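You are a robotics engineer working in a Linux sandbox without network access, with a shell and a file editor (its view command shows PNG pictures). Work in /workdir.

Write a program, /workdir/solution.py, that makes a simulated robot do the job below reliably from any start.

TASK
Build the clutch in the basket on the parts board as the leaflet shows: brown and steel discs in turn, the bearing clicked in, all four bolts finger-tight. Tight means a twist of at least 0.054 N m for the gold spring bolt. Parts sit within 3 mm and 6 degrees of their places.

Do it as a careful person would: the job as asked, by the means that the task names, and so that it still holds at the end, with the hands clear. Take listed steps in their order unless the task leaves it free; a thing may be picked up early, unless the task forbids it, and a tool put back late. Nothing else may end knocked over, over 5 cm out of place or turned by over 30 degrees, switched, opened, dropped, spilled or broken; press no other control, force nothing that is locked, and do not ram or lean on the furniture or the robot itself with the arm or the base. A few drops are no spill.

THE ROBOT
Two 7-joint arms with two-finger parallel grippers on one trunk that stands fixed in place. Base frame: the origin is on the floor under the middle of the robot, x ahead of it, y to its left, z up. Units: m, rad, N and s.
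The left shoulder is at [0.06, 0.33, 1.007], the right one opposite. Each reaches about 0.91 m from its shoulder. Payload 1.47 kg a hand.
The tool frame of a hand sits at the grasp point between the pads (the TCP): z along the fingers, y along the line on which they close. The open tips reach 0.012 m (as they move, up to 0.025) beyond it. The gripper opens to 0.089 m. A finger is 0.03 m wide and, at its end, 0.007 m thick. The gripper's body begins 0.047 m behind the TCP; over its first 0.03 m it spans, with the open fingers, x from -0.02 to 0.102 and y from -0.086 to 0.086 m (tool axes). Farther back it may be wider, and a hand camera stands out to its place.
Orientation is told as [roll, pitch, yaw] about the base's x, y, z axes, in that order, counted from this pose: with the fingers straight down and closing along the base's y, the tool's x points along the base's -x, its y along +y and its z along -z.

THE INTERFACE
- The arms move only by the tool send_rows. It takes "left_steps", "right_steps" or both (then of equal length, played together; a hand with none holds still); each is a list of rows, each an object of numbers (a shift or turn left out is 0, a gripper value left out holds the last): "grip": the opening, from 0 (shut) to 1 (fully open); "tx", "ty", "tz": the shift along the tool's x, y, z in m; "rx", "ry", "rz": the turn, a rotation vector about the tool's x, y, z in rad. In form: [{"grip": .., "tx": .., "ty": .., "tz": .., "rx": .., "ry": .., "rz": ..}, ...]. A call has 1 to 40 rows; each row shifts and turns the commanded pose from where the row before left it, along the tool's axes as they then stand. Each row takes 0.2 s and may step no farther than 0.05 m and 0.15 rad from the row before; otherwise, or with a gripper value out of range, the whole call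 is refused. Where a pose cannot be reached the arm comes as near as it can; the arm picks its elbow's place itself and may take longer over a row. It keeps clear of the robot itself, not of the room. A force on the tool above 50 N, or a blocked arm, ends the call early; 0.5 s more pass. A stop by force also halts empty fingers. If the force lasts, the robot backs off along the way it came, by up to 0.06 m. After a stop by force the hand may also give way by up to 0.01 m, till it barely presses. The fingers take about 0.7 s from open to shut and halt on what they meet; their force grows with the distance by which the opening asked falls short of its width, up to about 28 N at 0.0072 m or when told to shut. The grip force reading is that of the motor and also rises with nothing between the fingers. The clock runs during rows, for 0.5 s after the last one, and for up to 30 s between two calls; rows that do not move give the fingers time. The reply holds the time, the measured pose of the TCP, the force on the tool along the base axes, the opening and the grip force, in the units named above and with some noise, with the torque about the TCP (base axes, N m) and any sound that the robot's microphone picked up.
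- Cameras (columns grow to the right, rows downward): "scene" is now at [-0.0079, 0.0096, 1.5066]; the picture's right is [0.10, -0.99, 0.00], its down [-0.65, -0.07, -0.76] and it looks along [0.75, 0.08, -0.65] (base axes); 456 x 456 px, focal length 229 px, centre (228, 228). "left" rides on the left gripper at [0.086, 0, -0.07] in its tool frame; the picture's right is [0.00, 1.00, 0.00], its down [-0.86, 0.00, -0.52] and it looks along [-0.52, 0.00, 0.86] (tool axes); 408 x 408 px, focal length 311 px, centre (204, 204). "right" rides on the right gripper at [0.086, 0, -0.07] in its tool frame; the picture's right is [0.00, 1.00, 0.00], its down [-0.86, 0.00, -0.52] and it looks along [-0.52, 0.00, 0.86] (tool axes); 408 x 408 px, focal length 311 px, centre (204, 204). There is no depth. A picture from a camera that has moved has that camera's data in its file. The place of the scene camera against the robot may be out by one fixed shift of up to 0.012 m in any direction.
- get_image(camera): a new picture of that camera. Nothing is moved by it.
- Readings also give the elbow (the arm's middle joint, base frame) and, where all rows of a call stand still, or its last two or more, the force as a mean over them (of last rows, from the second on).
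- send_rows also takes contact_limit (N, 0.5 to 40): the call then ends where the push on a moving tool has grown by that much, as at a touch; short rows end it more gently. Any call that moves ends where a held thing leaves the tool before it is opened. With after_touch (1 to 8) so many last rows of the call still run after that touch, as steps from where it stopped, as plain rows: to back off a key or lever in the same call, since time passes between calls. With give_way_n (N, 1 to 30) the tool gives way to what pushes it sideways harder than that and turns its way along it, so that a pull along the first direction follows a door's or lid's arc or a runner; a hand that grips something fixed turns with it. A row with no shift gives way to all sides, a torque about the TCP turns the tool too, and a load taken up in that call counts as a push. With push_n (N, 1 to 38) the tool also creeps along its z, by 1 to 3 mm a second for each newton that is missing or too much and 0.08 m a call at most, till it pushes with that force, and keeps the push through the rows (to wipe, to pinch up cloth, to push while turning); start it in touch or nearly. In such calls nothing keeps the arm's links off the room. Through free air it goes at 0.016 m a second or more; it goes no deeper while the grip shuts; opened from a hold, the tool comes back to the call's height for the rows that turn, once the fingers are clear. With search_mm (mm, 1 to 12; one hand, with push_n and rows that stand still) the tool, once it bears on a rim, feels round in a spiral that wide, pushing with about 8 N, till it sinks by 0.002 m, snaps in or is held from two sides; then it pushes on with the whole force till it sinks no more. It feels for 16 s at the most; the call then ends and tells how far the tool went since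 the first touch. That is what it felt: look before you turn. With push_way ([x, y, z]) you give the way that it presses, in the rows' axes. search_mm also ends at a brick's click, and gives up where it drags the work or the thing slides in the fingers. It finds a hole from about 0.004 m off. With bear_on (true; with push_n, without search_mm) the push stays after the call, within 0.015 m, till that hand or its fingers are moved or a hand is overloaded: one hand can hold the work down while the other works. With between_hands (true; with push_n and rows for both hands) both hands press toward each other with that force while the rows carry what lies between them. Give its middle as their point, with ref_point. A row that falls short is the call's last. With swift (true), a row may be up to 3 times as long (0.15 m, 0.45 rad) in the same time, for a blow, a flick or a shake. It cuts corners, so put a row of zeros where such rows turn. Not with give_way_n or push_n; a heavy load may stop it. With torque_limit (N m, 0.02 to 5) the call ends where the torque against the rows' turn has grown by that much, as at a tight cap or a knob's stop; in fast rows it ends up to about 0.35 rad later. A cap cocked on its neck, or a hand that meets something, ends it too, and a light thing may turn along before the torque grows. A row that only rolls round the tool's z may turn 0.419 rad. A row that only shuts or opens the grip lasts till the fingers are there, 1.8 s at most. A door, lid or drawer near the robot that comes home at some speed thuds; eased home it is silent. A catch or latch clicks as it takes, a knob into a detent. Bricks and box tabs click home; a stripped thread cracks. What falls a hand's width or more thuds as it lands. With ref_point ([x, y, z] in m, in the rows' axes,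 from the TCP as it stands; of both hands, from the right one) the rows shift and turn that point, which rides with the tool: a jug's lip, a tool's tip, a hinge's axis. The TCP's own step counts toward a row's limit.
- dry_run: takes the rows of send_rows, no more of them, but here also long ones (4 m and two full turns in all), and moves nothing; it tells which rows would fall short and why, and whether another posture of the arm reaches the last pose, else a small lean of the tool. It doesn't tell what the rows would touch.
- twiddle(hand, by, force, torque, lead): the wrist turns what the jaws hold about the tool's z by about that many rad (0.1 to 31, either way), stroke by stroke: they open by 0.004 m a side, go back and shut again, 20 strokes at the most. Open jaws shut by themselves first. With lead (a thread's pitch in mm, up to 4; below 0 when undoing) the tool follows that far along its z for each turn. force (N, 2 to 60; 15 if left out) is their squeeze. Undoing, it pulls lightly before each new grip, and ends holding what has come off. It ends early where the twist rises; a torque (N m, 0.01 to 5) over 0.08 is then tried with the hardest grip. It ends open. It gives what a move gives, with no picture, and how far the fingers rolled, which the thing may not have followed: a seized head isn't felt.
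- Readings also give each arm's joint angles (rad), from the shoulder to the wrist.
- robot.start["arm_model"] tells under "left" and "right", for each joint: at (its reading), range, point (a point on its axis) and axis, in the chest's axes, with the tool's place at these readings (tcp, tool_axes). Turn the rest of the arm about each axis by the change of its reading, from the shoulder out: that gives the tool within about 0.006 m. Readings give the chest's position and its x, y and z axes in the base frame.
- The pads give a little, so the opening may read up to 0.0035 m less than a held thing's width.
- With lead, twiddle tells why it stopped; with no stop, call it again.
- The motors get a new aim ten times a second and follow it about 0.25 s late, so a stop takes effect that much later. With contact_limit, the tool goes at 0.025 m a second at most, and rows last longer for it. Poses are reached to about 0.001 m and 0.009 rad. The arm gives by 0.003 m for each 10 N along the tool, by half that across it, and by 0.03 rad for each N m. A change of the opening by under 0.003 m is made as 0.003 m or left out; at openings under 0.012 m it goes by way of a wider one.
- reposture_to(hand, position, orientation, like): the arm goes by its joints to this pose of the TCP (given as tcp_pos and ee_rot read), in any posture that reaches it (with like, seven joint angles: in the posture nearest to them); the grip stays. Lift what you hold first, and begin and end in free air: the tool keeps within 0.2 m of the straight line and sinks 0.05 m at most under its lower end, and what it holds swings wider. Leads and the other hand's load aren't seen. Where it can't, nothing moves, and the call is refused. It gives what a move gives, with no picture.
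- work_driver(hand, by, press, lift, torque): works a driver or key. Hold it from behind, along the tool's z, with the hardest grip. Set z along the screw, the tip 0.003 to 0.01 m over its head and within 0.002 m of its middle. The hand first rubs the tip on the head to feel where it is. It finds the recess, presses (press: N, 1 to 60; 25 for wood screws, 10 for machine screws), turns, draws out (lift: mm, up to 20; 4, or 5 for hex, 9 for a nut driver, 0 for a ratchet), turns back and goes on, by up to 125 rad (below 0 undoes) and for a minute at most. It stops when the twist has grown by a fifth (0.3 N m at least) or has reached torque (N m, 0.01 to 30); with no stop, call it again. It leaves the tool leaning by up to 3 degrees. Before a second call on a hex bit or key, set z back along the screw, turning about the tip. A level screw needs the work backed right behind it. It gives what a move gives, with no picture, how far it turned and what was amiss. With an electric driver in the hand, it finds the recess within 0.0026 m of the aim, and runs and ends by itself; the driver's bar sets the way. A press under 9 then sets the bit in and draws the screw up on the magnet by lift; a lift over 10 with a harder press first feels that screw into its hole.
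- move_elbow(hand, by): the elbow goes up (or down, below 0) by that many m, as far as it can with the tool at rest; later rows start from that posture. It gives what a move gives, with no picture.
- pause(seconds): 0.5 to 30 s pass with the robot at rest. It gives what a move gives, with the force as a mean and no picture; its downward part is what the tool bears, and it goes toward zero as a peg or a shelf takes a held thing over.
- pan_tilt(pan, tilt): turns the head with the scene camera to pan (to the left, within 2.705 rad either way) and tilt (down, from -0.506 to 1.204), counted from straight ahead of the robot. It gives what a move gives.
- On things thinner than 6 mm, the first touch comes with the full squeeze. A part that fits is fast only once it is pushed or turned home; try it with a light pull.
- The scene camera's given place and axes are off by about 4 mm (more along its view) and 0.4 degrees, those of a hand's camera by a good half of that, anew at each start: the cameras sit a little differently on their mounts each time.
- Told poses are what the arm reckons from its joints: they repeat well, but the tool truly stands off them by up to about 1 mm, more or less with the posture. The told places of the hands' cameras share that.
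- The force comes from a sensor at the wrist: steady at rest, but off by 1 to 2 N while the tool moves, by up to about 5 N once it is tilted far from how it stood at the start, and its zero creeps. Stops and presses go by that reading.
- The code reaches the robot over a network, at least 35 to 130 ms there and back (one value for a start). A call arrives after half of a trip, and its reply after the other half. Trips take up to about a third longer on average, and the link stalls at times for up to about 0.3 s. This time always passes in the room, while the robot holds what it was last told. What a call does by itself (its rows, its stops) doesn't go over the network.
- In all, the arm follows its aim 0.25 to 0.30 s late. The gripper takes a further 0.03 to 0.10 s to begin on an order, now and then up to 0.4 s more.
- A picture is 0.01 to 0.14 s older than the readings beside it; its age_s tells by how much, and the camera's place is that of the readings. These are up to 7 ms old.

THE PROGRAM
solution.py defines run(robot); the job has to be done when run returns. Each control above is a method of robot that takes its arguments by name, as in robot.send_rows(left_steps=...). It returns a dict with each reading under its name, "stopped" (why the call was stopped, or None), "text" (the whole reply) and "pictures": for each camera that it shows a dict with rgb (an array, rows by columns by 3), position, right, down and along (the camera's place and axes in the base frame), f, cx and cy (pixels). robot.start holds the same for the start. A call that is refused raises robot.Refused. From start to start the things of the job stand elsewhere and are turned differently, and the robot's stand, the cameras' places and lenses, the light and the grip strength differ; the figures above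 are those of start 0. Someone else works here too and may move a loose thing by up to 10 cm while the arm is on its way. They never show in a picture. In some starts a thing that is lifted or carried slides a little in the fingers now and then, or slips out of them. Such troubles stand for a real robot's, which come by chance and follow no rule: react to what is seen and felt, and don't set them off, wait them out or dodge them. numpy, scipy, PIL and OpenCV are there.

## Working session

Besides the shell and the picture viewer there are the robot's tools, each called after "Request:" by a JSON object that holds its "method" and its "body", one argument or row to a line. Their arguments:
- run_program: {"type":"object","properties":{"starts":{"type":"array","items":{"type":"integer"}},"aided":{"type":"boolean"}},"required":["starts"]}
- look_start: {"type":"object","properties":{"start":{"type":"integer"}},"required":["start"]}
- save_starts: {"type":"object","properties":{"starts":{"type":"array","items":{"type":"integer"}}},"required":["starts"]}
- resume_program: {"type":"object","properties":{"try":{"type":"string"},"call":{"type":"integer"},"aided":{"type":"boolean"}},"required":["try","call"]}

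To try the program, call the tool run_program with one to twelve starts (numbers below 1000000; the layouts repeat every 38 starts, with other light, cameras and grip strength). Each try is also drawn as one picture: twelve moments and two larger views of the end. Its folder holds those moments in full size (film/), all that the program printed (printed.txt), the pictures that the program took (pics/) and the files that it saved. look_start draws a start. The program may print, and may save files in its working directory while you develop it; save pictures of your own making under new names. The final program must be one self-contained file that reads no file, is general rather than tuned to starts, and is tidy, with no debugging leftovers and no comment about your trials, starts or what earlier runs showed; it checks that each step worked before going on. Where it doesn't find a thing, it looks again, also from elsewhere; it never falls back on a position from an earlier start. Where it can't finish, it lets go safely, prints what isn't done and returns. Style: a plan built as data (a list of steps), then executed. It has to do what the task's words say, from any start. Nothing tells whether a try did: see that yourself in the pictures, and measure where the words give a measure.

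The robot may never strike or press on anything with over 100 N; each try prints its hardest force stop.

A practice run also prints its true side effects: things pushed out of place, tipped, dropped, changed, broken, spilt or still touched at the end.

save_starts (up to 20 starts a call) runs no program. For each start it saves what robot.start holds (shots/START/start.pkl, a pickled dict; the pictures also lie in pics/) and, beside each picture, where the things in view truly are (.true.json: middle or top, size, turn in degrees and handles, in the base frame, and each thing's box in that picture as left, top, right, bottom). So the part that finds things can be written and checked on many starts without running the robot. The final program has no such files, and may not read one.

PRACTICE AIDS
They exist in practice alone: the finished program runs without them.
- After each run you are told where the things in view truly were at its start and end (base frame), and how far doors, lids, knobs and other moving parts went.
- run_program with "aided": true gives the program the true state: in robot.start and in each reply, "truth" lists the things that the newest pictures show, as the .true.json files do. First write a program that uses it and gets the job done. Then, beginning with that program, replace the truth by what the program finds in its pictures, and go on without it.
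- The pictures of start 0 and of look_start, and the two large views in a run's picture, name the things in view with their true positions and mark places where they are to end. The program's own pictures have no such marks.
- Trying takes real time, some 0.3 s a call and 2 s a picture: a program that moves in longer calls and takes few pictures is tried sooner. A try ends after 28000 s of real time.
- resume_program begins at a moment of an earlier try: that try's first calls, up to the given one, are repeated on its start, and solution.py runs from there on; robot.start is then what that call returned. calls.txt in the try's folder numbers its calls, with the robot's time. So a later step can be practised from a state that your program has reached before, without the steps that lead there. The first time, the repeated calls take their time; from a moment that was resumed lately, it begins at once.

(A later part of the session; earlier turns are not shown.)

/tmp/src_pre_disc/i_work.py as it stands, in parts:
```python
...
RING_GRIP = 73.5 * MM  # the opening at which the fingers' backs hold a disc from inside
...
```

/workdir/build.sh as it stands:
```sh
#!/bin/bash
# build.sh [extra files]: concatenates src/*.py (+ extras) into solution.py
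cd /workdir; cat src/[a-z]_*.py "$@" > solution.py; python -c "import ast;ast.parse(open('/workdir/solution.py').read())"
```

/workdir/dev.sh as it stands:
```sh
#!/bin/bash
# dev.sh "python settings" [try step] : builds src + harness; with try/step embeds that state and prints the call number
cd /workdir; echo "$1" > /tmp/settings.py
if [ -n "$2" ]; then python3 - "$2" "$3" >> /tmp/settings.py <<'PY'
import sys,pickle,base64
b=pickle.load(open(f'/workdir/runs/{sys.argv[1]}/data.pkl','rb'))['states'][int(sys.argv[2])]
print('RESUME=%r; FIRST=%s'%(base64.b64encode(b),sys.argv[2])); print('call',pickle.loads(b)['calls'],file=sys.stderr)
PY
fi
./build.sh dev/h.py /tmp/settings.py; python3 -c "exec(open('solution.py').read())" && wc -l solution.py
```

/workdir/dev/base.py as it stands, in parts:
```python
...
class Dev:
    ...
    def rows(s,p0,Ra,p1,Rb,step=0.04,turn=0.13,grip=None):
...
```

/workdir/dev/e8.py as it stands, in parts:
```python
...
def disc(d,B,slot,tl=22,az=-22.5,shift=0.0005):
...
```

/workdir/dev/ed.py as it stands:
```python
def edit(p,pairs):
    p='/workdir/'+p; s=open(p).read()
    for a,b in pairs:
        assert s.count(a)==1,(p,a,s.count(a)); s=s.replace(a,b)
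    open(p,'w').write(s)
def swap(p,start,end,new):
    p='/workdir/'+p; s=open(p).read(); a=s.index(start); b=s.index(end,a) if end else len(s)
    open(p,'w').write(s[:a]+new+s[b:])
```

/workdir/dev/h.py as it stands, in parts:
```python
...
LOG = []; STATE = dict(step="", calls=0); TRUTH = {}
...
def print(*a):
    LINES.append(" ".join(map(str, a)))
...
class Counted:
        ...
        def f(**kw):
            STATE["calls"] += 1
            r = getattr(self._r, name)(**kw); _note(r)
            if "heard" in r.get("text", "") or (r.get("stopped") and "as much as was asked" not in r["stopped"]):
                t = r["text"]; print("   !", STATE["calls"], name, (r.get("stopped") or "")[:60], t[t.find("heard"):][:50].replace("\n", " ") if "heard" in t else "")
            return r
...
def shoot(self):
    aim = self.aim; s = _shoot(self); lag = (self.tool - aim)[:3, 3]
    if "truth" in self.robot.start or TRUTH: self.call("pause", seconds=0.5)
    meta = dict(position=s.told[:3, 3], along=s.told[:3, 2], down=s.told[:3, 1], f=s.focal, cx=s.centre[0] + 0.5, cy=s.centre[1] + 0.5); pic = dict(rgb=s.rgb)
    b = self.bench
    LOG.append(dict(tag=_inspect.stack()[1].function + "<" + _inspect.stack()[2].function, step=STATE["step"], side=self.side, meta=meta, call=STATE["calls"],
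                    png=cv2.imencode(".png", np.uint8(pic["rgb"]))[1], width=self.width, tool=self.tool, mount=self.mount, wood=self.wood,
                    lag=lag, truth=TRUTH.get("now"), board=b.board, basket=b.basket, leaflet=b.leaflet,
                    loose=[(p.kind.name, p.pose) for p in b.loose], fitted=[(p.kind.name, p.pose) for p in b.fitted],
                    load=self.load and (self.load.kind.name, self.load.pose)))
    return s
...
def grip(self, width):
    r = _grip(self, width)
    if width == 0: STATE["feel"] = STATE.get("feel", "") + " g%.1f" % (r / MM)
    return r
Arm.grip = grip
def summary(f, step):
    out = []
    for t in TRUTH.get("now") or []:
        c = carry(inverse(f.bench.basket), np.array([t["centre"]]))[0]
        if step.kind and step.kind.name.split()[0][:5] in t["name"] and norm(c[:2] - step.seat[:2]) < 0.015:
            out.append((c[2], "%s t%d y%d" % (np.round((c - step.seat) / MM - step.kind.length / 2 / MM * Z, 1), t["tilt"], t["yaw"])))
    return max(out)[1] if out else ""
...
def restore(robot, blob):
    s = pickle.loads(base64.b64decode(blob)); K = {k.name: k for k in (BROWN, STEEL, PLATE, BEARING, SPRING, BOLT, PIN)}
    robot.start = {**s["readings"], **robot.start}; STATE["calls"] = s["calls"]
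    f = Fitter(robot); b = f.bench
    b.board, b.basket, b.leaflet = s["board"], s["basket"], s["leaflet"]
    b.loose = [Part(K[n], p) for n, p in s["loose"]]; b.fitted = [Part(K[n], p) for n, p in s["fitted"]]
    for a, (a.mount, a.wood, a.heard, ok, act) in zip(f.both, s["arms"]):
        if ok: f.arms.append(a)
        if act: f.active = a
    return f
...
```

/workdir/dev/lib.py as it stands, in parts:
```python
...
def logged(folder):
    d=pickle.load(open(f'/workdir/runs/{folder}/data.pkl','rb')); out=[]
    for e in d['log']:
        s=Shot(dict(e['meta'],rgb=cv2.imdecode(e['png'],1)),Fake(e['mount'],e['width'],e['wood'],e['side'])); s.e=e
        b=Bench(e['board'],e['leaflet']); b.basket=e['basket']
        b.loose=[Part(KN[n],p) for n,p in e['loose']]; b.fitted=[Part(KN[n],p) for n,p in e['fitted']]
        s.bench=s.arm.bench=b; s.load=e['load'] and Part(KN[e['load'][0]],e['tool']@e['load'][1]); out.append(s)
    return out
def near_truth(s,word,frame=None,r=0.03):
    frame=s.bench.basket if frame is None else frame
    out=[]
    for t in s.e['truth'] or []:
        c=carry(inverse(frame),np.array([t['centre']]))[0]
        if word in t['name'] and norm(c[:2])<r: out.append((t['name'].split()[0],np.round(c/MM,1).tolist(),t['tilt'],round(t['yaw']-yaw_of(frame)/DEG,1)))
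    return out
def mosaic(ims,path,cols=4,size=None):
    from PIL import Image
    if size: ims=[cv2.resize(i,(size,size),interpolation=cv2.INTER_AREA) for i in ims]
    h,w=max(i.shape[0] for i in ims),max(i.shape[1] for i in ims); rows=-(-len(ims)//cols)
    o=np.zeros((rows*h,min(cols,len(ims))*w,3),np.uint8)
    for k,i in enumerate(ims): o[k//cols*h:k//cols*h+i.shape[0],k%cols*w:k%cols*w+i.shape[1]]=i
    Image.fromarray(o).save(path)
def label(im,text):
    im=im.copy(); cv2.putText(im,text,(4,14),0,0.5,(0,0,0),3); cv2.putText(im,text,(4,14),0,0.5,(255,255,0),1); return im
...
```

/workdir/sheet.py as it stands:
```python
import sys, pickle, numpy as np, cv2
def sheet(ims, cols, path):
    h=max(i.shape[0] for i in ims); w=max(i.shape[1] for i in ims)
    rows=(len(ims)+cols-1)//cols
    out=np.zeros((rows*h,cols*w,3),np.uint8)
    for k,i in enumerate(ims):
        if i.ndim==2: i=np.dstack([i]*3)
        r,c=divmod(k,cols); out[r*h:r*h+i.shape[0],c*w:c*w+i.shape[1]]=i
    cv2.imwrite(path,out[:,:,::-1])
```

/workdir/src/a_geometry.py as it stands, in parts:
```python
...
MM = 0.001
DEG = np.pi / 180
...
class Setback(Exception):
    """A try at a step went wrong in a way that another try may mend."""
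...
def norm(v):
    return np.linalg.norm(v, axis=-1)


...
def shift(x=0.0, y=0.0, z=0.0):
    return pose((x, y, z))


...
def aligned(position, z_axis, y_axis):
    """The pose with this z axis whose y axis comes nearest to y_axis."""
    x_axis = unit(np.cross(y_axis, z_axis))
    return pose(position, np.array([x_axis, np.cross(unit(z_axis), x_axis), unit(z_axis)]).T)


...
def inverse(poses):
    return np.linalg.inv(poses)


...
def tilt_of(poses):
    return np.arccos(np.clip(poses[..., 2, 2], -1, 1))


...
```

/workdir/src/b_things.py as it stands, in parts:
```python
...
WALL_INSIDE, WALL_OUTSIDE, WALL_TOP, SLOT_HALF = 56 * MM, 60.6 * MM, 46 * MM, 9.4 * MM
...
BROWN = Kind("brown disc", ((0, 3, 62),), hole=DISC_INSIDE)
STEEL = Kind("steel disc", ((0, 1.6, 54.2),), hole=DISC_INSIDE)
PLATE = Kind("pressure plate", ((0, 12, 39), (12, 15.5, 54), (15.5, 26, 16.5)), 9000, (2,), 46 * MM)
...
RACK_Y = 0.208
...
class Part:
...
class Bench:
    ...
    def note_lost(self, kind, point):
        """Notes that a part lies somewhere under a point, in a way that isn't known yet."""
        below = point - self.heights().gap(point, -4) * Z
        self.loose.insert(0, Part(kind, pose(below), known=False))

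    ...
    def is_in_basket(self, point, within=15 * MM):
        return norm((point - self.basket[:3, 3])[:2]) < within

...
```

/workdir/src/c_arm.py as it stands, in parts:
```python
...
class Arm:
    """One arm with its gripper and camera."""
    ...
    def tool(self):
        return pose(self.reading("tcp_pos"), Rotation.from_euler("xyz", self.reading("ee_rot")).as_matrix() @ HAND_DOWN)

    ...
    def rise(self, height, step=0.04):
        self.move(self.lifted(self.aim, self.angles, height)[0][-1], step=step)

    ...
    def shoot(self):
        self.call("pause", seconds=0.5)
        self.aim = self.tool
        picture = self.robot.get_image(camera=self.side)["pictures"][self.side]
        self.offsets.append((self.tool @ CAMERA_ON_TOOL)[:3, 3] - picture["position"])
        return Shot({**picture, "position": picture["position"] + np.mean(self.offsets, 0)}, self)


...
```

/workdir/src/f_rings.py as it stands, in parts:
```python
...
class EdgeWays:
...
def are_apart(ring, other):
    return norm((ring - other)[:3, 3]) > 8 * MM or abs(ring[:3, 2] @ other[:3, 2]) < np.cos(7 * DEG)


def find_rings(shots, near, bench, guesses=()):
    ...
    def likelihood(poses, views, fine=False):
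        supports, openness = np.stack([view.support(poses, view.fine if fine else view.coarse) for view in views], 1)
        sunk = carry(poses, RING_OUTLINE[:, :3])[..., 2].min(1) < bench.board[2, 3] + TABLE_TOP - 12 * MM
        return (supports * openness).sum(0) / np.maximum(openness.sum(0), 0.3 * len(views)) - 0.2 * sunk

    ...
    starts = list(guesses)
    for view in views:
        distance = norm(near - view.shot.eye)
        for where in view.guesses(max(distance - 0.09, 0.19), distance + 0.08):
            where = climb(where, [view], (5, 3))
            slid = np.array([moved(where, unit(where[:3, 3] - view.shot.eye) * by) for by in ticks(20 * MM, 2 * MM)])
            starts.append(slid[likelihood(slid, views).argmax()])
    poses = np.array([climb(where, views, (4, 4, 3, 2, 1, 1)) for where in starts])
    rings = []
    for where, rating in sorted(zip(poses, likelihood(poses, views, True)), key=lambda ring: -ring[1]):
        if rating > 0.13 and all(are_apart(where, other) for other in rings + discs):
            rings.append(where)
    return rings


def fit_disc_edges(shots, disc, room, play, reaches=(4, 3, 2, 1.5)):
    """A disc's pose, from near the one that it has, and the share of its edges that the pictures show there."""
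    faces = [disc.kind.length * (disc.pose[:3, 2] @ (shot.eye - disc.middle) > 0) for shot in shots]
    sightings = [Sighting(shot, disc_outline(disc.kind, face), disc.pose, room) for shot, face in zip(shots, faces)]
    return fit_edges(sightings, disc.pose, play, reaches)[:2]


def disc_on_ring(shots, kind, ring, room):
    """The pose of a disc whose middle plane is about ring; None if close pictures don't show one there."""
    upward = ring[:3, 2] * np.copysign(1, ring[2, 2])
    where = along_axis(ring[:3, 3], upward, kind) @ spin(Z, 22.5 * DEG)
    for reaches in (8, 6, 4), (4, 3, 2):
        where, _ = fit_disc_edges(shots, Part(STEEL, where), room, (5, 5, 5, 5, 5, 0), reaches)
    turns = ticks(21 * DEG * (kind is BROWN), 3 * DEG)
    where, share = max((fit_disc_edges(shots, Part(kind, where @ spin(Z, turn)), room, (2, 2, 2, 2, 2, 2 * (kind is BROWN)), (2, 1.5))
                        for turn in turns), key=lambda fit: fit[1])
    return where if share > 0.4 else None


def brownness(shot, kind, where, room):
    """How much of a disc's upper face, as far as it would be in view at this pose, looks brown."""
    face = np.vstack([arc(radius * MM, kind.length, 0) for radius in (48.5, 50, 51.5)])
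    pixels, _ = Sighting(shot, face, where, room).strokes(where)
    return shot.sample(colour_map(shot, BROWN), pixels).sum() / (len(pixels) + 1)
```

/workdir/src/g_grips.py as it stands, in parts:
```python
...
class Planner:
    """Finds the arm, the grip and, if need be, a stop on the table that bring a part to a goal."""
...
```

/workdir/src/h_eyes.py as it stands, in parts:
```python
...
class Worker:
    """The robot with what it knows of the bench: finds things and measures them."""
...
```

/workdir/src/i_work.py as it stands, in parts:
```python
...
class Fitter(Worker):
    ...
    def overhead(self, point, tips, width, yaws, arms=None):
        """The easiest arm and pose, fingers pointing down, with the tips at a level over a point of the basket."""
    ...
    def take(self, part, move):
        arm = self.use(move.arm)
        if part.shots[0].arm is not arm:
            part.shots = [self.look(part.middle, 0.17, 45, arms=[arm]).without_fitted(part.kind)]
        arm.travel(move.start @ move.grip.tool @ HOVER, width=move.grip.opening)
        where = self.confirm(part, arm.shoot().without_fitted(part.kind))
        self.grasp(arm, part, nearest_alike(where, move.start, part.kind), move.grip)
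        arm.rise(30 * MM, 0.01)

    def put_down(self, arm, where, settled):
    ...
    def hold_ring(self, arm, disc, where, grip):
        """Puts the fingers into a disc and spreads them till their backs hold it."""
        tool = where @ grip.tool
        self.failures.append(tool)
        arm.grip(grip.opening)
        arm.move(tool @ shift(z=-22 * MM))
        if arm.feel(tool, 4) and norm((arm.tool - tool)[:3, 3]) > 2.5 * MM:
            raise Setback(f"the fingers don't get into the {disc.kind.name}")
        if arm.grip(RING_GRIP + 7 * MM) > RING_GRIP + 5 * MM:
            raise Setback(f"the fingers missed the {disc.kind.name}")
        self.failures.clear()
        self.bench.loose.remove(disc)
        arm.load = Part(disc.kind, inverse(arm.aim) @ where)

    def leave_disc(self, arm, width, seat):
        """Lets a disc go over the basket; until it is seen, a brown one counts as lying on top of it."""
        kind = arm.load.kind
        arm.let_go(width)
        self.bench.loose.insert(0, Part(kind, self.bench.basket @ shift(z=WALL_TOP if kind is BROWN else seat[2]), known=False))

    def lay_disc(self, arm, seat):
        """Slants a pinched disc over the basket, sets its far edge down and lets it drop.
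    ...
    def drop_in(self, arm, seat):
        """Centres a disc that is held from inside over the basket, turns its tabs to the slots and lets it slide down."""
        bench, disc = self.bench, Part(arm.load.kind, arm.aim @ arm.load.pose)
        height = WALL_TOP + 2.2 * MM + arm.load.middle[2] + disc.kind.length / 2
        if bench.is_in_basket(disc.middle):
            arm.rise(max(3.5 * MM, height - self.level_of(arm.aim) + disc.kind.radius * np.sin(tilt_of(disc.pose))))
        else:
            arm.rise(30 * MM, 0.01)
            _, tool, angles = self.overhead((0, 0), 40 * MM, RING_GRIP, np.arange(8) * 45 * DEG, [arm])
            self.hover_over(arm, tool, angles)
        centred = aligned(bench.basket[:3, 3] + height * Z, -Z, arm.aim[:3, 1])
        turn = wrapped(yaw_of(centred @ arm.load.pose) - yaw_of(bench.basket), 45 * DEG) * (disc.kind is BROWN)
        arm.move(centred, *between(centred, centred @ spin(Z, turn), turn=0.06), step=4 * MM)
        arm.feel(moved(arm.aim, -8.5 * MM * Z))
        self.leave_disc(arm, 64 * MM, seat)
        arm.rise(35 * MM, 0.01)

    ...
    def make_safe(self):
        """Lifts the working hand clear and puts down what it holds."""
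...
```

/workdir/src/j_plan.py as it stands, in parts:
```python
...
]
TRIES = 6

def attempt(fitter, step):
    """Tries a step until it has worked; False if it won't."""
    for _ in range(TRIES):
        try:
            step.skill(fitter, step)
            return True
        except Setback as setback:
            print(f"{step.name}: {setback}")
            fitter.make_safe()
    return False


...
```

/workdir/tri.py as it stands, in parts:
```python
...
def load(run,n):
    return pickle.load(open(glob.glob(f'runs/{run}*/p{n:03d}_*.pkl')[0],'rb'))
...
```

```bash
cd /workdir && python3 - <<'E'
exec(open('/workdir/dev/ed.py').read())
edit('dev/h.py', [
("loose=[(p.kind.name, p.pose) for p in b.loose], fitted=[(p.kind.name, p.pose) for p in b.fitted],\n        arms", "loose=[(p.kind.name, p.pose, p.known) for p in b.loose], fitted=[(p.kind.name, p.pose) for p in b.fitted],\n        arms"),
("b.loose = [Part(K[n], p) for n, p in s[\"loose\"]]", "b.loose = [Part(K[n], p, [], *k) for n, p, *k in s[\"loose\"]]"),
("    if width == 0: STATE", "    if width == 0 or 0.08 < width < 0.081: STATE"),
("def summary(f, step):", '''def _where(b, w):
    c = inverse(b.board) @ w; t = tilt_of(c) / DEG
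    return "%s t%d" % (np.round(c[:3, 3] / MM).astype(int).tolist(), min(t, 180 - t) + 0.5)
def _true(b, kind, w):
    T = [(norm(np.array(t["centre"]) - w[:3, 3]), t) for t in TRUTH.get("now") or [] if kind.name.split()[0] in t["name"] and "disc" in t["name"]]
    if not T: return ""
    d, t = min(T, key=lambda x: x[0]); return "err %.1f true t%d" % (d / MM, min(t["tilt"], 180 - t["tilt"]))
_search = Worker.search_disc
def search_disc(self, disc):
    n = len(LOG); w = _search(self, disc)
    print("   found %s %s after %d shots (from #%d)" % (disc.kind.name, _where(self.bench, w), len(LOG) - n, n), _true(self.bench, disc.kind, w @ shift(z=disc.kind.length / 2)))
    return w
Worker.search_disc = search_disc
_disc_move = Planner.disc_move
def disc_move(self):
    m = _disc_move(self); tool = m.start @ m.grip.tool; c = inverse(self.bench.board) @ m.start
    if not (abs(c[1, 3] - RACK_Y) < 1e-4 or (abs(c[2, 3] - WALL_TOP) < 0.002 and norm(c[:2, 3]) < 0.009)):
        print("   take %s: %s %s tool t%d cost %.1f z%.1f" % (_where(self.bench, m.start), m.arm.side, "HOLD" if m.grip.width > 0.05 else "pinch", 180.5 - tilt_of(tool) / DEG, m.grip.cost, m.grip.tool[2, 3] / MM))
    return m
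Planner.disc_move = disc_move
def summary(f, step):'''),
])
E
cat > dev/x4.py <<'E'
# forced drops: opens the fingers after some rows of carrying, once for each disc
DROP = dict(rows=None); CHOICES = [2, 4, 5, 6, 7, 8, 9, 10, 12, 14, 17, 20]
_send = Arm.send
def send(self, rows, **o):
    if DROP["rows"] is not None and self.load and "grip" not in rows[0]:
        if DROP["rows"] < len(rows):
            n = DROP["rows"]; rows = [dict(r) for r in rows[:n + 2]]; rows[n]["grip"] = 0.16 if self.width < 0.04 else 0.7; DROP["rows"] = None
            _send(self, rows); self.aim = self.tool
            if self.load: self.bench.note_lost(self.load.kind, Part(self.load.kind, self.tool @ self.load.pose).middle); self.load = None
            raise Setback("forced drop")
        DROP["rows"] -= len(rows)
    return _send(self, rows, **o)
Arm.send = send
_attempt = attempt
def attempt(f, step):
    if step.kind in (BROWN, STEEL):
        rng = np.random.default_rng(int(abs(f.readings["left_joint angles"][0]) * 1e6) % 99991); DROP["rows"] = int(rng.choice(CHOICES)); print("  drop at row", DROP["rows"])
    return _attempt(f, step)
E
./dev.sh "LAST=3"
```

```text
2321 solution.py
```

Request:
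{"method": "run_program", "body": {
  "starts": [7,10],
  "aided": true
}}

```text
start 7: the program ran to its end; ended at 425 s after 240 calls; force stops 0; side effects: cl friction is still touched; picture: runs/033_start7/film.png
truly, at the start (base frame, m): brown friction disc middle [0.607, 0.298, 0.81], turned -90.0 degrees; steel clutch disc middle [0.751, 0.298, 0.805], turned -90.0 degrees; brown friction disc middle [0.643, 0.298, 0.81], turned -90.0 degrees; steel clutch disc middle [0.787, 0.298, 0.805], turned -90.0 degrees; brown friction disc middle [0.679, 0.298, 0.81], turned -90.0 degrees; steel clutch disc middle [0.823, 0.298, 0.805], turned -90.0 degrees; brown friction disc middle [0.715, 0.298, 0.81], turned -90.0 degrees; four-cup pressure plate middle [0.785, -0.09, 0.765], turned -90.0 degrees; red clutch spring middle [0.604, -0.082, 0.766], turned -169.0 degrees; red clutch spring middle [0.576, -0.042, 0.766], turned -98.0 degrees; red clutch spring middle [0.598, 0.066, 0.766], turned -34.0 degrees; red clutch spring middle [0.878, -0.216, 0.754], turned -43.0 degrees; black lifter pin middle [0.655, -0.241, 0.761], turned -143.0 degrees; gold spring bolt middle [0.663, -0.016, 0.763], turned 77.0 degrees; gold spring bolt middle [0.73, -0.178, 0.763], turned -138.0 degrees; gold spring bolt middle [0.611, -0.016, 0.763], turned 78.0 degrees
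truly, at the end (base frame, m): brown friction disc middle [0.607, 0.298, 0.81], turned -90.0 degrees; steel clutch disc middle [0.751, 0.298, 0.805], turned -90.0 degrees; brown friction disc middle [0.643, 0.298, 0.81], turned -90.0 degrees; steel clutch disc middle [0.787, 0.298, 0.805], turned -90.0 degrees; brown friction disc middle [0.679, 0.298, 0.81], turned -90.0 degrees; steel clutch disc middle [0.823, 0.298, 0.805], turned -90.0 degrees; brown friction disc middle [0.287, 0.557, 1.0], turned -68.0 degrees; four-cup pressure plate middle [0.785, -0.09, 0.765], turned -90.0 degrees; red clutch spring middle [0.604, -0.082, 0.766], turned -169.0 degrees; red clutch spring middle [0.576, -0.042, 0.766], turned -98.0 degrees; red clutch spring middle [0.598, 0.066, 0.766], turned -34.0 degrees; red clutch spring middle [0.878, -0.216, 0.754], turned -43.0 degrees; black lifter pin middle [0.655, -0.241, 0.761], turned -143.0 degrees; gold spring bolt middle [0.663, -0.016, 0.763], turned 77.0 degrees; gold spring bolt middle [0.73, -0.178, 0.763], turned -138.0 degrees; gold spring bolt middle [0.611, -0.016, 0.763], turned 78.0 degrees
1 brown disc 1 FAILED c240 t424  -103.1 g2.9 -68.1 T39.8 g81.5 |

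start 10: the program ran to its end; ended at 2066 s after 999 calls; force stops 0; side effects: cl friction is still touched; picture: runs/033_start10/film.png
truly, at the start (base frame, m): brown friction disc middle [0.254, 0.534, 0.81], turned -45.0 degrees; steel clutch disc middle [0.356, 0.636, 0.805], turned -45.0 degrees; brown friction disc middle [0.279, 0.559, 0.81], turned -45.0 degrees; steel clutch disc middle [0.381, 0.661, 0.805], turned -45.0 degrees; brown friction disc middle [0.305, 0.585, 0.81], turned -45.0 degrees; steel clutch disc middle [0.407, 0.687, 0.805], turned -45.0 degrees; brown friction disc middle [0.33, 0.61, 0.81], turned -45.0 degrees; four-cup pressure plate middle [0.654, 0.385, 0.765], turned -45.0 degrees; red clutch spring middle [0.56, 0.607, 0.749], turned -41.0 degrees; red clutch spring middle [0.701, 0.311, 0.766], turned 9.0 degrees; red clutch spring middle [0.408, 0.306, 0.754], turned 86.0 degrees; red clutch spring middle [0.712, 0.227, 0.766], turned 45.0 degrees; black lifter pin middle [0.804, 0.32, 0.761], turned 72.0 degrees; gold spring bolt middle [0.681, 0.473, 0.751], turned -163.0 degrees; gold spring bolt middle [0.631, 0.244, 0.763], turned 140.0 degrees; gold spring bolt middle [0.465, 0.253, 0.751], turned 162.0 degrees
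truly, at the end (base frame, m): brown friction disc middle [0.693, 0.39, 0.92], turned -112.0 degrees; four-cup pressure plate middle [0.654, 0.385, 0.765], turned -45.0 degrees; red clutch spring middle [0.701, 0.311, 0.766], turned 9.0 degrees; red clutch spring middle [0.408, 0.306, 0.754], turned 86.0 degrees; gold spring bolt middle [0.681, 0.473, 0.751], turned -163.0 degrees; gold spring bolt middle [0.631, 0.244, 0.763], turned 140.0 degrees; clutch basket with hub middle [0.484, 0.47, 0.782], turned -45.0 degrees; clutch parts board middle [0.499, 0.442, 0.758], turned -45.0 degrees; clutch leaflet middle [0.68, 0.723, 0.873], turned -59.0 degrees
1 brown disc 1 FAILED c999 t2066  -102.8 g2.9 -68.3 T40.4 g81.6 |
```

```bash
cd /workdir && tail -n 30 runs/033*/log.txt
```

```text
==> runs/033_start10/log.txt <==
0 finding the parts  c69 t121  | 
brown disc 1: the fingers missed the brown disc
brown disc 1: the brown disc isn't to be seen
brown disc 1: the brown disc isn't to be seen
brown disc 1: the brown disc isn't to be seen
brown disc 1: the brown disc isn't to be seen
brown disc 1: the brown disc isn't to be seen
1 brown disc 1 FAILED c999 t2066  -102.8 g2.9 -68.3 T40.4 g81.6 | 

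==> runs/033_start7/log.txt <==
0 finding the parts  c79 t133  | 
brown disc 1: the fingers missed the brown disc
   found brown disc [60, -180, 10] t3 after 19 shots (from #21) err 404.5 true t90
brown disc 1: no grip takes the brown disc from where it lies
brown disc 1: no grip takes the brown disc from where it lies
brown disc 1: no grip takes the brown disc from where it lies
brown disc 1: no grip takes the brown disc from where it lies
brown disc 1: no grip takes the brown disc from where it lies
1 brown disc 1 FAILED c240 t424  -103.1 g2.9 -68.1 T39.8 g81.5 | 
```

```bash
cd /workdir && python3 - <<'E'
exec(open('/workdir/dev/lib.py').read())
S=logged('033_start7')
for i,s in enumerate(S[17:26],17): print(i,s.e['tag'],s.e['side'],round(s.e['width']/MM,1),near_truth(s,'brown',s.e['tool'],0.03))
mosaic([label(np.uint8(S[i].rgb),str(i)) for i in (19,20,21,22)],'/tmp/v.png',4,330)
E
```

```text
17 lay_disc<fit_disc left 2.9 [('brown', [0.6, -0.4, 71.5], 22, np.float64(20.6))]
18 hover_over<disc_in_basket left 88.7 [('brown', [3.7, 5.8, 61.4], 0, np.float64(248.9))]
19 take_disc<fit_disc left 88.7 [('brown', [0.6, 1.9, 69.5], 0, np.float64(247.7))]
20 hover_over<disc_in_basket left 90.1 [('brown', [1.7, 0.1, 5.6], 2, np.float64(246.8))]
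21 look<search_disc left 90.1 [('brown', [0.7, 0.3, 6.0], 9, np.float64(-112.6))]
22 look<search_disc left 90.1 [('brown', [0.8, -0.9, 6.2], 9, np.float64(-113.2))]
23 look<search_disc left 90.1 [('brown', [1.6, -0.5, 5.6], 9, np.float64(-112.9))]
24 look<search_disc right 88.7 []
25 look<search_disc right 88.7 []
```

View /tmp/v.png

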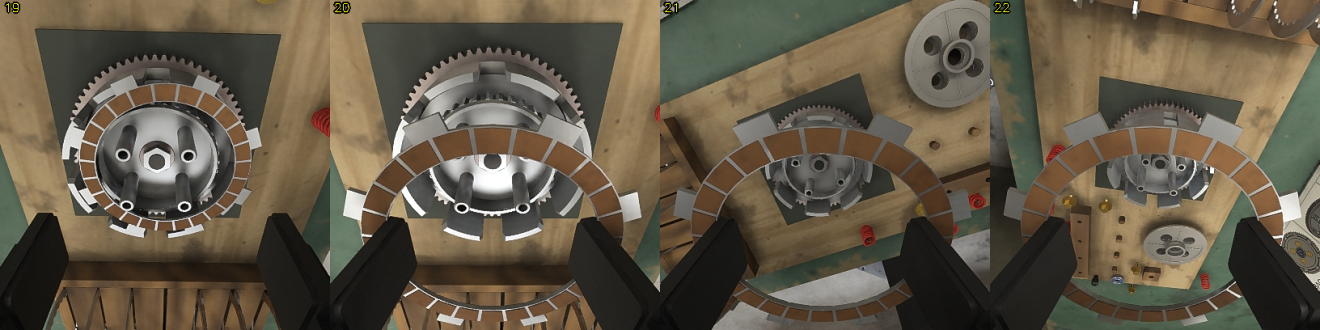

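```bash
cd /workdir && python3 - <<'E'
exec(open('/workdir/dev/ed.py').read())
edit('src/i_work.py', [
("""        if arm.grip(RING_GRIP + 7 * MM) > RING_GRIP + 5 * MM:
            raise Setback(f"the fingers missed the {disc.kind.name}")
        self.failures.clear()
        self.bench.loose.remove(disc)
        arm.load = Part(disc.kind, inverse(arm.aim) @ where)
""", """        arm.grip(RING_GRIP + 7 * MM)
        held = inverse(arm.aim) @ where
        if not self.bench.is_in_basket(disc.middle):
            arm.rise(30 * MM, 0.01)
            where, share = fit_disc_edges([arm.shoot()], Part(disc.kind, arm.tool @ held), None, (2, 2, 3, 5, 5, 3), (10, 7, 4, 2))
            held = inverse(arm.tool) @ where
            if share < 0.3:
                arm.grip(50 * MM)
                raise Setback(f"the fingers missed the {disc.kind.name}")
        self.failures.clear()
        self.bench.loose.remove(disc)
        arm.load = Part(disc.kind, held)
"""),
("""            arm.rise(30 * MM, 0.01)
            _, tool, angles = self.overhead((0, 0), 40 * MM, RING_GRIP""", """            _, tool, angles = self.overhead((0, 0), 40 * MM, RING_GRIP"""),
("""        centred = aligned(bench.basket[:3, 3] + height * Z, -Z, arm.aim[:3, 1])
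""", """        centred = aligned(bench.basket[:3, 3] + height * Z, -Z, arm.aim[:3, 1])
"""),
])
edit('src/f_rings.py', [
("""    rings = []
    for where, rating in sorted(zip(poses, likelihood(poses, views, True)), key=lambda ring: -ring[1]):
        if rating > 0.13 and all(are_apart(where, other) for other in rings + discs):
""", """    rings, plates = [], [part.middle for part in bench.loose if part.kind is PLATE][:1]
    for where, rating in sorted(zip(poses, likelihood(poses, views, True)), key=lambda ring: -ring[1]):
        if (rating > 0.13 and all(are_apart(where, other) for other in rings + discs)
                and all(norm(where[:3, 3] - plate) > 20 * MM for plate in plates)):
"""),
("""    return where if share > 0.4 else None
""", """    brown = max(brownness(shot, kind, where, room) for shot in shots) > 0.2
    return where if share > 0.4 and brown == (kind is BROWN) else None
"""),
])
edit('src/j_plan.py', [("""    for _ in range(TRIES):
        try:
            step.skill(fitter, step)
            return True
        except Setback as setback:
            print(f"{step.name}: {setback}")
            fitter.make_safe()
    return False""", """    setbacks = []
    while len(setbacks) < TRIES and not (setbacks and setbacks.count(setbacks[-1]) >= SAME_SETBACKS):
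        try:
            step.skill(fitter, step)
            return True
        except Setback as setback:
            setbacks.append(str(setback))
            print(f"{step.name}: {setback}")
            fitter.make_safe()
    return False"""), ("TRIES = 6", "TRIES, SAME_SETBACKS = 7, 3")])
E
./dev.sh "LAST=3; SAME_SETBACKS=1"
```

```text
2331 solution.py
```

Request:
{"method": "run_program", "body": {
  "starts": [7,10],
  "aided": true
}}

```text
start 7: the program ran to its end; ended at 349 s after 212 calls; force stops 0; side effects: none; picture: runs/034_start7/film.png
truly, at the start (base frame, m): brown friction disc middle [0.607, 0.298, 0.81], turned -90.0 degrees; steel clutch disc middle [0.751, 0.298, 0.805], turned -90.0 degrees; brown friction disc middle [0.643, 0.298, 0.81], turned -90.0 degrees; steel clutch disc middle [0.787, 0.298, 0.805], turned -90.0 degrees; brown friction disc middle [0.679, 0.298, 0.81], turned -90.0 degrees; steel clutch disc middle [0.823, 0.298, 0.805], turned -90.0 degrees; brown friction disc middle [0.715, 0.298, 0.81], turned -90.0 degrees; four-cup pressure plate middle [0.785, -0.09, 0.765], turned -90.0 degrees; red clutch spring middle [0.604, -0.082, 0.766], turned -169.0 degrees; red clutch spring middle [0.576, -0.042, 0.766], turned -98.0 degrees; red clutch spring middle [0.598, 0.066, 0.766], turned -34.0 degrees; red clutch spring middle [0.878, -0.216, 0.754], turned -43.0 degrees; black lifter pin middle [0.655, -0.241, 0.761], turned -143.0 degrees; gold spring bolt middle [0.663, -0.016, 0.763], turned 77.0 degrees; gold spring bolt middle [0.73, -0.178, 0.763], turned -138.0 degrees; gold spring bolt middle [0.611, -0.016, 0.763], turned 78.0 degrees
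truly, at the end (base frame, m): brown friction disc middle [0.607, 0.298, 0.81], turned -90.0 degrees; brown friction disc middle [0.643, 0.298, 0.81], turned -90.0 degrees; steel clutch disc middle [0.787, 0.298, 0.805], turned -90.0 degrees; brown friction disc middle [0.725, 0.09, 0.78], turned -45.0 degrees; steel clutch disc middle [0.823, 0.298, 0.805], turned -90.0 degrees; brown friction disc middle [0.725, 0.09, 0.775], turned -179.0 degrees; four-cup pressure plate middle [0.785, -0.09, 0.765], turned -90.0 degrees; red clutch spring middle [0.576, -0.042, 0.766], turned -98.0 degrees; red clutch spring middle [0.598, 0.066, 0.766], turned -34.0 degrees; gold spring bolt middle [0.663, -0.016, 0.763], turned 77.0 degrees
3 brown disc 2  c209 t339  -103.8 g2.9 -71.5 -40.2 g81.5 -39.6 | [-0.6 -0.8 -0.2] t180 y-45

start 10: the program ran to its end; ended at 326 s after 198 calls; force stops 0; side effects: none; picture: runs/034_start10/film.png
truly, at the start (base frame, m): brown friction disc middle [0.254, 0.534, 0.81], turned -45.0 degrees; steel clutch disc middle [0.356, 0.636, 0.805], turned -45.0 degrees; brown friction disc middle [0.279, 0.559, 0.81], turned -45.0 degrees; steel clutch disc middle [0.381, 0.661, 0.805], turned -45.0 degrees; brown friction disc middle [0.305, 0.585, 0.81], turned -45.0 degrees; steel clutch disc middle [0.407, 0.687, 0.805], turned -45.0 degrees; brown friction disc middle [0.33, 0.61, 0.81], turned -45.0 degrees; four-cup pressure plate middle [0.654, 0.385, 0.765], turned -45.0 degrees; red clutch spring middle [0.56, 0.607, 0.749], turned -41.0 degrees; red clutch spring middle [0.701, 0.311, 0.766], turned 9.0 degrees; red clutch spring middle [0.408, 0.306, 0.754], turned 86.0 degrees; red clutch spring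 middle [0.712, 0.227, 0.766], turned 45.0 degrees; black lifter pin middle [0.804, 0.32, 0.761], turned 72.0 degrees; gold spring bolt middle [0.681, 0.473, 0.751], turned -163.0 degrees; gold spring bolt middle [0.631, 0.244, 0.763], turned 140.0 degrees; gold spring bolt middle [0.465, 0.253, 0.751], turned 162.0 degrees
truly, at the end (base frame, m): brown friction disc middle [0.254, 0.534, 0.81], turned -45.0 degrees; steel clutch disc middle [0.485, 0.469, 0.778], turned -150.0 degrees; brown friction disc middle [0.279, 0.559, 0.81], turned -45.0 degrees; steel clutch disc middle [0.381, 0.661, 0.805], turned -45.0 degrees; brown friction disc middle [0.484, 0.47, 0.78], turned -135.0 degrees; steel clutch disc middle [0.407, 0.687, 0.805], turned -45.0 degrees; brown friction disc middle [0.484, 0.47, 0.775], turned -135.0 degrees; four-cup pressure plate middle [0.654, 0.385, 0.765], turned -45.0 degrees; red clutch spring middle [0.56, 0.607, 0.749], turned -41.0 degrees
3 brown disc 2  c197 t319  -102.6 g2.9 -69.1 -39.8 g80.8 -40.2 | [0.1 0.9 0.2] t0 y-135
```

```bash
cd /workdir && tail -n 30 runs/034*/log.txt
```

```text
==> runs/034_start10/log.txt <==
0 finding the parts  c73 t121  | 
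1 brown disc 1  c120 t189  -102.8 g2.9 -68.2 -40.0 g81.3 -40.3 | [ 0.3  1.  -0.3] t0 y-135
2 steel disc 1  c148 t243  -97.5 g1.6 -46.6 | [-0.1 -0.2  0.5] t0 y-149
3 brown disc 2  c197 t319  -102.6 g2.9 -69.1 -39.8 g80.8 -40.2 | [0.1 0.9 0.2] t0 y-135

==> runs/034_start7/log.txt <==
0 finding the parts  c79 t132  | 
1 brown disc 1  c132 t220  -103.3 g2.9 -69.0 -40.1 g80.4 -39.2 | [-0.5 -0.8 -0.5] t0 y-179
2 steel disc 1  c160 t269  -97.4 g1.5 -47.0 | [-1.3 -1.   0.5] t0 y121
3 brown disc 2  c209 t339  -103.8 g2.9 -71.5 -40.2 g81.5 -39.6 | [-0.6 -0.8 -0.2] t180 y-45
```

```bash
cd /workdir && ./dev.sh "$(cat dev/x4.py)
LAST=4; SAME_SETBACKS=2; DISC_SEARCH=DISC_SEARCH[:1]"
```

```text
2349 solution.py
```

Request:
{"method": "run_program", "body": {
  "starts": [0,2,3,12,16,20],
  "aided": true
}}

```text
start 0: the program ran to its end; ended at 279 s after 188 calls; force stops 0; side effects: none; picture: runs/035_start0/film.png
truly, at the start (base frame, m): brown friction disc middle [0.557, 0.348, 0.81], turned -90.0 degrees; steel clutch disc middle [0.701, 0.348, 0.805], turned -90.0 degrees; brown friction disc middle [0.593, 0.348, 0.81], turned -90.0 degrees; steel clutch disc middle [0.737, 0.348, 0.805], turned -90.0 degrees; brown friction disc middle [0.629, 0.348, 0.81], turned -90.0 degrees; steel clutch disc middle [0.773, 0.348, 0.805], turned -90.0 degrees; brown friction disc middle [0.665, 0.348, 0.81], turned -90.0 degrees; four-cup pressure plate middle [0.75, 0.005, 0.765], turned -3.0 degrees; red clutch spring middle [0.527, 0.176, 0.766], turned -165.0 degrees; red clutch spring middle [0.833, -0.01, 0.754], turned 52.0 degrees; red clutch spring middle [0.725, -0.091, 0.766], turned 130.0 degrees; red clutch spring middle [0.608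, -0.2, 0.766], turned -4.0 degrees; black lifter pin middle [0.767, -0.194, 0.761], turned 154.0 degrees; gold spring bolt middle [0.79, -0.124, 0.763], turned 39.0 degrees; gold spring bolt middle [0.573, 0.088, 0.763], turned 52.0 degrees; gold spring bolt middle [0.608, 0.018, 0.763], turned -23.0 degrees
truly, at the end (base frame, m): brown friction disc middle [0.557, 0.348, 0.81], turned -90.0 degrees; steel clutch disc middle [0.721, 0.21, 0.779], turned 11.0 degrees; brown friction disc middle [0.593, 0.348, 0.81], turned -90.0 degrees; steel clutch disc middle [0.737, 0.348, 0.805], turned -90.0 degrees; brown friction disc middle [0.629, 0.348, 0.81], turned -90.0 degrees; steel clutch disc middle [0.773, 0.348, 0.805], turned -90.0 degrees; brown friction disc middle [0.675, 0.14, 0.775], turned -135.0 degrees; four-cup pressure plate middle [0.75, 0.005, 0.765], turned -3.0 degrees; red clutch spring middle [0.527, 0.176, 0.766], turned -165.0 degrees; gold spring bolt middle [0.573, 0.088, 0.763], turned 52.0 degrees; gold spring bolt middle [0.608, 0.018, 0.763], turned -23.0 degrees; clutch basket with hub middle [0.675, 0.14, 0.782], turned -90.0 degrees; clutch parts board middle [0.665, 0.11, 0.758], turned -90.0 degrees; clutch leaflet middle [1.005, 0.131, 0.873], turned -96.0 degrees
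2 steel disc 1 FAILED c188 t278  -97.4 g1.7 |

start 2: the program ran to its end; ended at 423 s after 261 calls; force stops 0; side effects: none; picture: runs/035_start2/film.png
truly, at the start (base frame, m): brown friction disc middle [0.407, 0.248, 0.81], turned -90.0 degrees; steel clutch disc middle [0.551, 0.248, 0.805], turned -90.0 degrees; brown friction disc middle [0.443, 0.248, 0.81], turned -90.0 degrees; steel clutch disc middle [0.587, 0.248, 0.805], turned -90.0 degrees; brown friction disc middle [0.479, 0.248, 0.81], turned -90.0 degrees; steel clutch disc middle [0.623, 0.248, 0.805], turned -90.0 degrees; brown friction disc middle [0.515, 0.248, 0.81], turned -90.0 degrees; four-cup pressure plate middle [0.585, -0.14, 0.765], turned -90.0 degrees; red clutch spring middle [0.385, -0.159, 0.766], turned -63.0 degrees; red clutch spring middle [0.67, -0.098, 0.754], turned -12.0 degrees; red clutch spring middle [0.464, -0.182, 0.766], turned -179.0 degrees; red clutch spring middle [0.564, -0.33, 0.754], turned 23.0 degrees; black lifter pin middle [0.481, -0.309, 0.761], turned 10.0 degrees; gold spring bolt middle [0.395, 0.034, 0.763], turned 127.0 degrees; gold spring bolt middle [0.72, -0.24, 0.751], turned 67.0 degrees; gold spring bolt middle [0.517, -0.061, 0.763], turned -166.0 degrees
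truly, at the end (base frame, m): brown friction disc middle [0.407, 0.248, 0.81], turned -90.0 degrees; steel clutch disc middle [0.616, 0.13, 0.754], turned -124.0 degrees; brown friction disc middle [0.443, 0.248, 0.81], turned -90.0 degrees; steel clutch disc middle [0.587, 0.248, 0.805], turned -90.0 degrees; brown friction disc middle [0.479, 0.248, 0.81], turned -90.0 degrees; steel clutch disc middle [0.623, 0.248, 0.805], turned -90.0 degrees; brown friction disc middle [0.525, 0.04, 0.775], turned -135.0 degrees; four-cup pressure plate middle [0.585, -0.14, 0.765], turned -90.0 degrees; red clutch spring middle [0.385, -0.159, 0.766], turned -63.0 degrees; red clutch spring middle [0.464, -0.182, 0.766], turned -179.0 degrees; blue release bearing middle [0.391, -0.315, 0.752], turned 69.0 degrees; clutch basket with hub middle [0.525, 0.04, 0.782], turned -90.0 degrees; clutch parts board middle [0.515, 0.01, 0.758], turned -90.0 degrees; clutch leaflet middle [0.832, 0.045, 0.873], turned -98.0 degrees
2 steel disc 1 FAILED c261 t423  -97.3 g1.5 --1.4 g80.8 --1.3 g80.8 |

start 3: the program ran to its end; ended at 264 s after 158 calls; force stops 0; side effects: none; picture: runs/035_start3/film.png
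truly, at the start (base frame, m): brown friction disc middle [0.457, 0.198, 0.81], turned -90.0 degrees; steel clutch disc middle [0.601, 0.198, 0.805], turned -90.0 degrees; brown friction disc middle [0.493, 0.198, 0.81], turned -90.0 degrees; steel clutch disc middle [0.637, 0.198, 0.805], turned -90.0 degrees; brown friction disc middle [0.529, 0.198, 0.81], turned -90.0 degrees; steel clutch disc middle [0.673, 0.198, 0.805], turned -90.0 degrees; brown friction disc middle [0.565, 0.198, 0.81], turned -90.0 degrees; four-cup pressure plate middle [0.676, -0.181, 0.765], turned -80.0 degrees; red clutch spring middle [0.471, -0.062, 0.766], turned 154.0 degrees; red clutch spring middle [0.476, -0.111, 0.766], turned 130.0 degrees; red clutch spring middle [0.699, -0.069, 0.766], turned -150.0 degrees; red clutch spring middle [0.676, -0.31, 0.766], turned -85.0 degrees; black lifter pin middle [0.582, -0.319, 0.761], turned -180.0 degrees; gold spring bolt middle [0.409, -0.121, 0.751], turned 103.0 degrees; gold spring bolt middle [0.432, -0.278, 0.763], turned -177.0 degrees; gold spring bolt middle [0.444, -0.008, 0.763], turned -9.0 degrees
truly, at the end (base frame, m): brown friction disc middle [0.457, 0.198, 0.81], turned -90.0 degrees; steel clutch disc middle [0.601, 0.198, 0.805], turned -90.0 degrees; brown friction disc middle [0.493, 0.198, 0.81], turned -90.0 degrees; steel clutch disc middle [0.637, 0.198, 0.805], turned -90.0 degrees; brown friction disc middle [0.529, 0.198, 0.81], turned -90.0 degrees; steel clutch disc middle [0.673, 0.198, 0.805], turned -90.0 degrees; brown friction disc middle [0.619, 0.079, 0.779], turned -106.0 degrees; four-cup pressure plate middle [0.676, -0.181, 0.765], turned -80.0 degrees; red clutch spring middle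 [0.471, -0.062, 0.766], turned 154.0 degrees; red clutch spring middle [0.476, -0.111, 0.766], turned 130.0 degrees; red clutch spring middle [0.699, -0.069, 0.766], turned -150.0 degrees; gold spring bolt middle [0.409, -0.121, 0.751], turned 103.0 degrees; gold spring bolt middle [0.432, -0.278, 0.763], turned -177.0 degrees; gold spring bolt middle [0.444, -0.008, 0.763], turned -9.0 degrees; clutch basket with hub middle [0.581, -0.004, 0.782], turned -97.0 degrees; clutch parts board middle [0.565, -0.04, 0.758], turned -90.0 degrees
1 brown disc 1 FAILED c158 t264  -102.6 g2.7 T31.8 |

start 12: the program ran to its end; ended at 323 s after 207 calls; force stops 0; side effects: none; picture: runs/035_start12/film.png
truly, at the start (base frame, m): brown friction disc middle [0.407, 0.248, 0.81], turned -90.0 degrees; steel clutch disc middle [0.551, 0.248, 0.805], turned -90.0 degrees; brown friction disc middle [0.443, 0.248, 0.81], turned -90.0 degrees; steel clutch disc middle [0.587, 0.248, 0.805], turned -90.0 degrees; brown friction disc middle [0.479, 0.248, 0.81], turned -90.0 degrees; steel clutch disc middle [0.623, 0.248, 0.805], turned -90.0 degrees; brown friction disc middle [0.515, 0.248, 0.81], turned -90.0 degrees; four-cup pressure plate middle [0.551, -0.13, 0.765], turned 175.0 degrees; red clutch spring middle [0.682, 0.121, 0.749], turned 90.0 degrees; red clutch spring middle [0.346, -0.092, 0.754], turned 4.0 degrees; red clutch spring middle [0.352, 0.033, 0.754], turned 179.0 degrees; red clutch spring middle [0.402, -0.319, 0.754], turned 32.0 degrees; black lifter pin middle [0.575, -0.295, 0.761], turned -124.0 degrees; gold spring bolt middle [0.431, -0.012, 0.763], turned -49.0 degrees; gold spring bolt middle [0.68, -0.195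, 0.751], turned -26.0 degrees; gold spring bolt middle [0.335, -0.029, 0.751], turned -123.0 degrees
truly, at the end (base frame, m): brown friction disc middle [0.407, 0.248, 0.81], turned -90.0 degrees; steel clutch disc middle [0.663, 0.056, 0.751], turned -115.0 degrees; brown friction disc middle [0.443, 0.248, 0.81], turned -90.0 degrees; steel clutch disc middle [0.587, 0.248, 0.805], turned -90.0 degrees; brown friction disc middle [0.477, 0.248, 0.81], turned -91.0 degrees; steel clutch disc middle [0.623, 0.248, 0.805], turned -90.0 degrees; brown friction disc middle [0.525, 0.039, 0.775], turned -90.0 degrees; four-cup pressure plate middle [0.551, -0.13, 0.765], turned 175.0 degrees; red clutch spring middle [0.682, 0.122, 0.749], turned 90.0 degrees; red clutch spring middle [0.402, -0.319, 0.754], turned 32.0 degrees; gold spring bolt middle [0.68, -0.195, 0.751], turned -26.0 degrees; clutch leaflet middle [0.821, -0.015, 0.873], turned -86.0 degrees; clutch basket with hub middle [0.525, 0.04, 0.782], turned -90.0 degrees; clutch parts board middle [0.515, 0.01, 0.758], turned -90.0 degrees
2 steel disc 1 FAILED c207 t322  -97.3 g1.4 |

start 16: the program ran to its end; ended at 649 s after 430 calls; force stops 0; side effects: none; picture: runs/035_start16/film.png
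truly, at the start (base frame, m): brown friction disc middle [0.457, 0.248, 0.81], turned -90.0 degrees; steel clutch disc middle [0.601, 0.248, 0.805], turned -90.0 degrees; brown friction disc middle [0.493, 0.248, 0.81], turned -90.0 degrees; steel clutch disc middle [0.637, 0.248, 0.805], turned -90.0 degrees; brown friction disc middle [0.529, 0.248, 0.81], turned -90.0 degrees; steel clutch disc middle [0.673, 0.248, 0.805], turned -90.0 degrees; brown friction disc middle [0.565, 0.248, 0.81], turned -90.0 degrees; four-cup pressure plate middle [0.635, -0.14, 0.765], turned -90.0 degrees; red clutch spring middle [0.745, -0.233, 0.754], turned -104.0 degrees; red clutch spring middle [0.442, -0.136, 0.766], turned 25.0 degrees; red clutch spring middle [0.501, -0.072, 0.766], turned 43.0 degrees; red clutch spring middle [0.402, -0.317, 0.754], turned 146.0 degrees; black lifter pin middle [0.578, -0.348, 0.749], turned 24.0 degrees; gold spring bolt middle [0.7, 0.112, 0.763], turned 163.0 degrees; gold spring bolt middle [0.43, -0.199, 0.763], turned -109.0 degrees; gold spring bolt middle [0.588, -0.233, 0.763], turned -71.0 degrees
truly, at the end (base frame, m): brown friction disc middle [0.457, 0.248, 0.81], turned -90.0 degrees; brown friction disc middle [0.493, 0.248, 0.81], turned -90.0 degrees; steel clutch disc middle [0.693, 0.123, 0.753], turned -83.0 degrees; brown friction disc middle [0.575, 0.041, 0.78], turned -135.0 degrees; steel clutch disc middle [0.673, 0.249, 0.805], turned -90.0 degrees; brown friction disc middle [0.574, 0.041, 0.775], turned 135.0 degrees; four-cup pressure plate middle [0.635, -0.14, 0.765], turned -90.0 degrees; red clutch spring middle [0.442, -0.136, 0.766], turned 25.0 degrees; red clutch spring middle [0.402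, -0.317, 0.754], turned 146.0 degrees; gold spring bolt middle [0.7, 0.112, 0.763], turned 163.0 degrees; clutch basket with hub middle [0.575, 0.04, 0.782], turned -90.0 degrees; clutch parts board middle [0.565, 0.01, 0.758], turned -90.0 degrees; clutch leaflet middle [0.894, 0.022, 0.873], turned -106.0 degrees
4 steel disc 2 FAILED c430 t648  -96.9 g1.6 --3.1 g79.9 --1.8 g79.9 | [ 0.1 -0.5 -4.3] t0 y162

start 20: the program ran to its end; ended at 388 s after 238 calls; force stops 0; side effects: none; picture: runs/035_start20/film.png
truly, at the start (base frame, m): brown friction disc middle [0.507, 0.298, 0.81], turned -90.0 degrees; steel clutch disc middle [0.651, 0.298, 0.805], turned -90.0 degrees; brown friction disc middle [0.543, 0.298, 0.81], turned -90.0 degrees; steel clutch disc middle [0.687, 0.298, 0.805], turned -90.0 degrees; brown friction disc middle [0.579, 0.298, 0.81], turned -90.0 degrees; steel clutch disc middle [0.723, 0.298, 0.805], turned -90.0 degrees; brown friction disc middle [0.615, 0.298, 0.81], turned -90.0 degrees; four-cup pressure plate middle [0.693, -0.096, 0.765], turned 16.0 degrees; red clutch spring middle [0.482, 0.041, 0.766], turned 8.0 degrees; red clutch spring middle [0.518, 0.036, 0.766], turned 1.0 degrees; red clutch spring middle [0.517, -0.276, 0.754], turned 72.0 degrees; black lifter pin middle [0.627, -0.22, 0.761], turned -57.0 degrees; gold spring bolt middle [0.449, -0.043, 0.751], turned -2.0 degrees; gold spring bolt middle [0.761, 0.049, 0.751], turned 79.0 degrees; gold spring bolt middle [0.532, 0.127, 0.763], turned -46.0 degrees; gold spring bolt middle [0.752, -0.198, 0.763], turned 64.0 degrees
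truly, at the end (base frame, m): brown friction disc middle [0.507, 0.298, 0.81], turned -90.0 degrees; steel clutch disc middle [0.72, 0.177, 0.754], turned -74.0 degrees; brown friction disc middle [0.543, 0.298, 0.81], turned -90.0 degrees; steel clutch disc middle [0.687, 0.298, 0.805], turned -90.0 degrees; brown friction disc middle [0.579, 0.298, 0.81], turned -90.0 degrees; steel clutch disc middle [0.723, 0.298, 0.805], turned -90.0 degrees; brown friction disc middle [0.625, 0.09, 0.775], turned -90.0 degrees; four-cup pressure plate middle [0.693, -0.096, 0.765], turned 16.0 degrees; clutch basket with hub middle [0.625, 0.09, 0.782], turned -90.0 degrees; clutch parts board middle [0.615, 0.06, 0.758], turned -90.0 degrees; clutch leaflet middle [0.954, 0.071, 0.873], turned -86.0 degrees
2 steel disc 1 FAILED c238 t388  -98.6 g1.7 --0.3 g80.9 --0.8 g79.9 |
```

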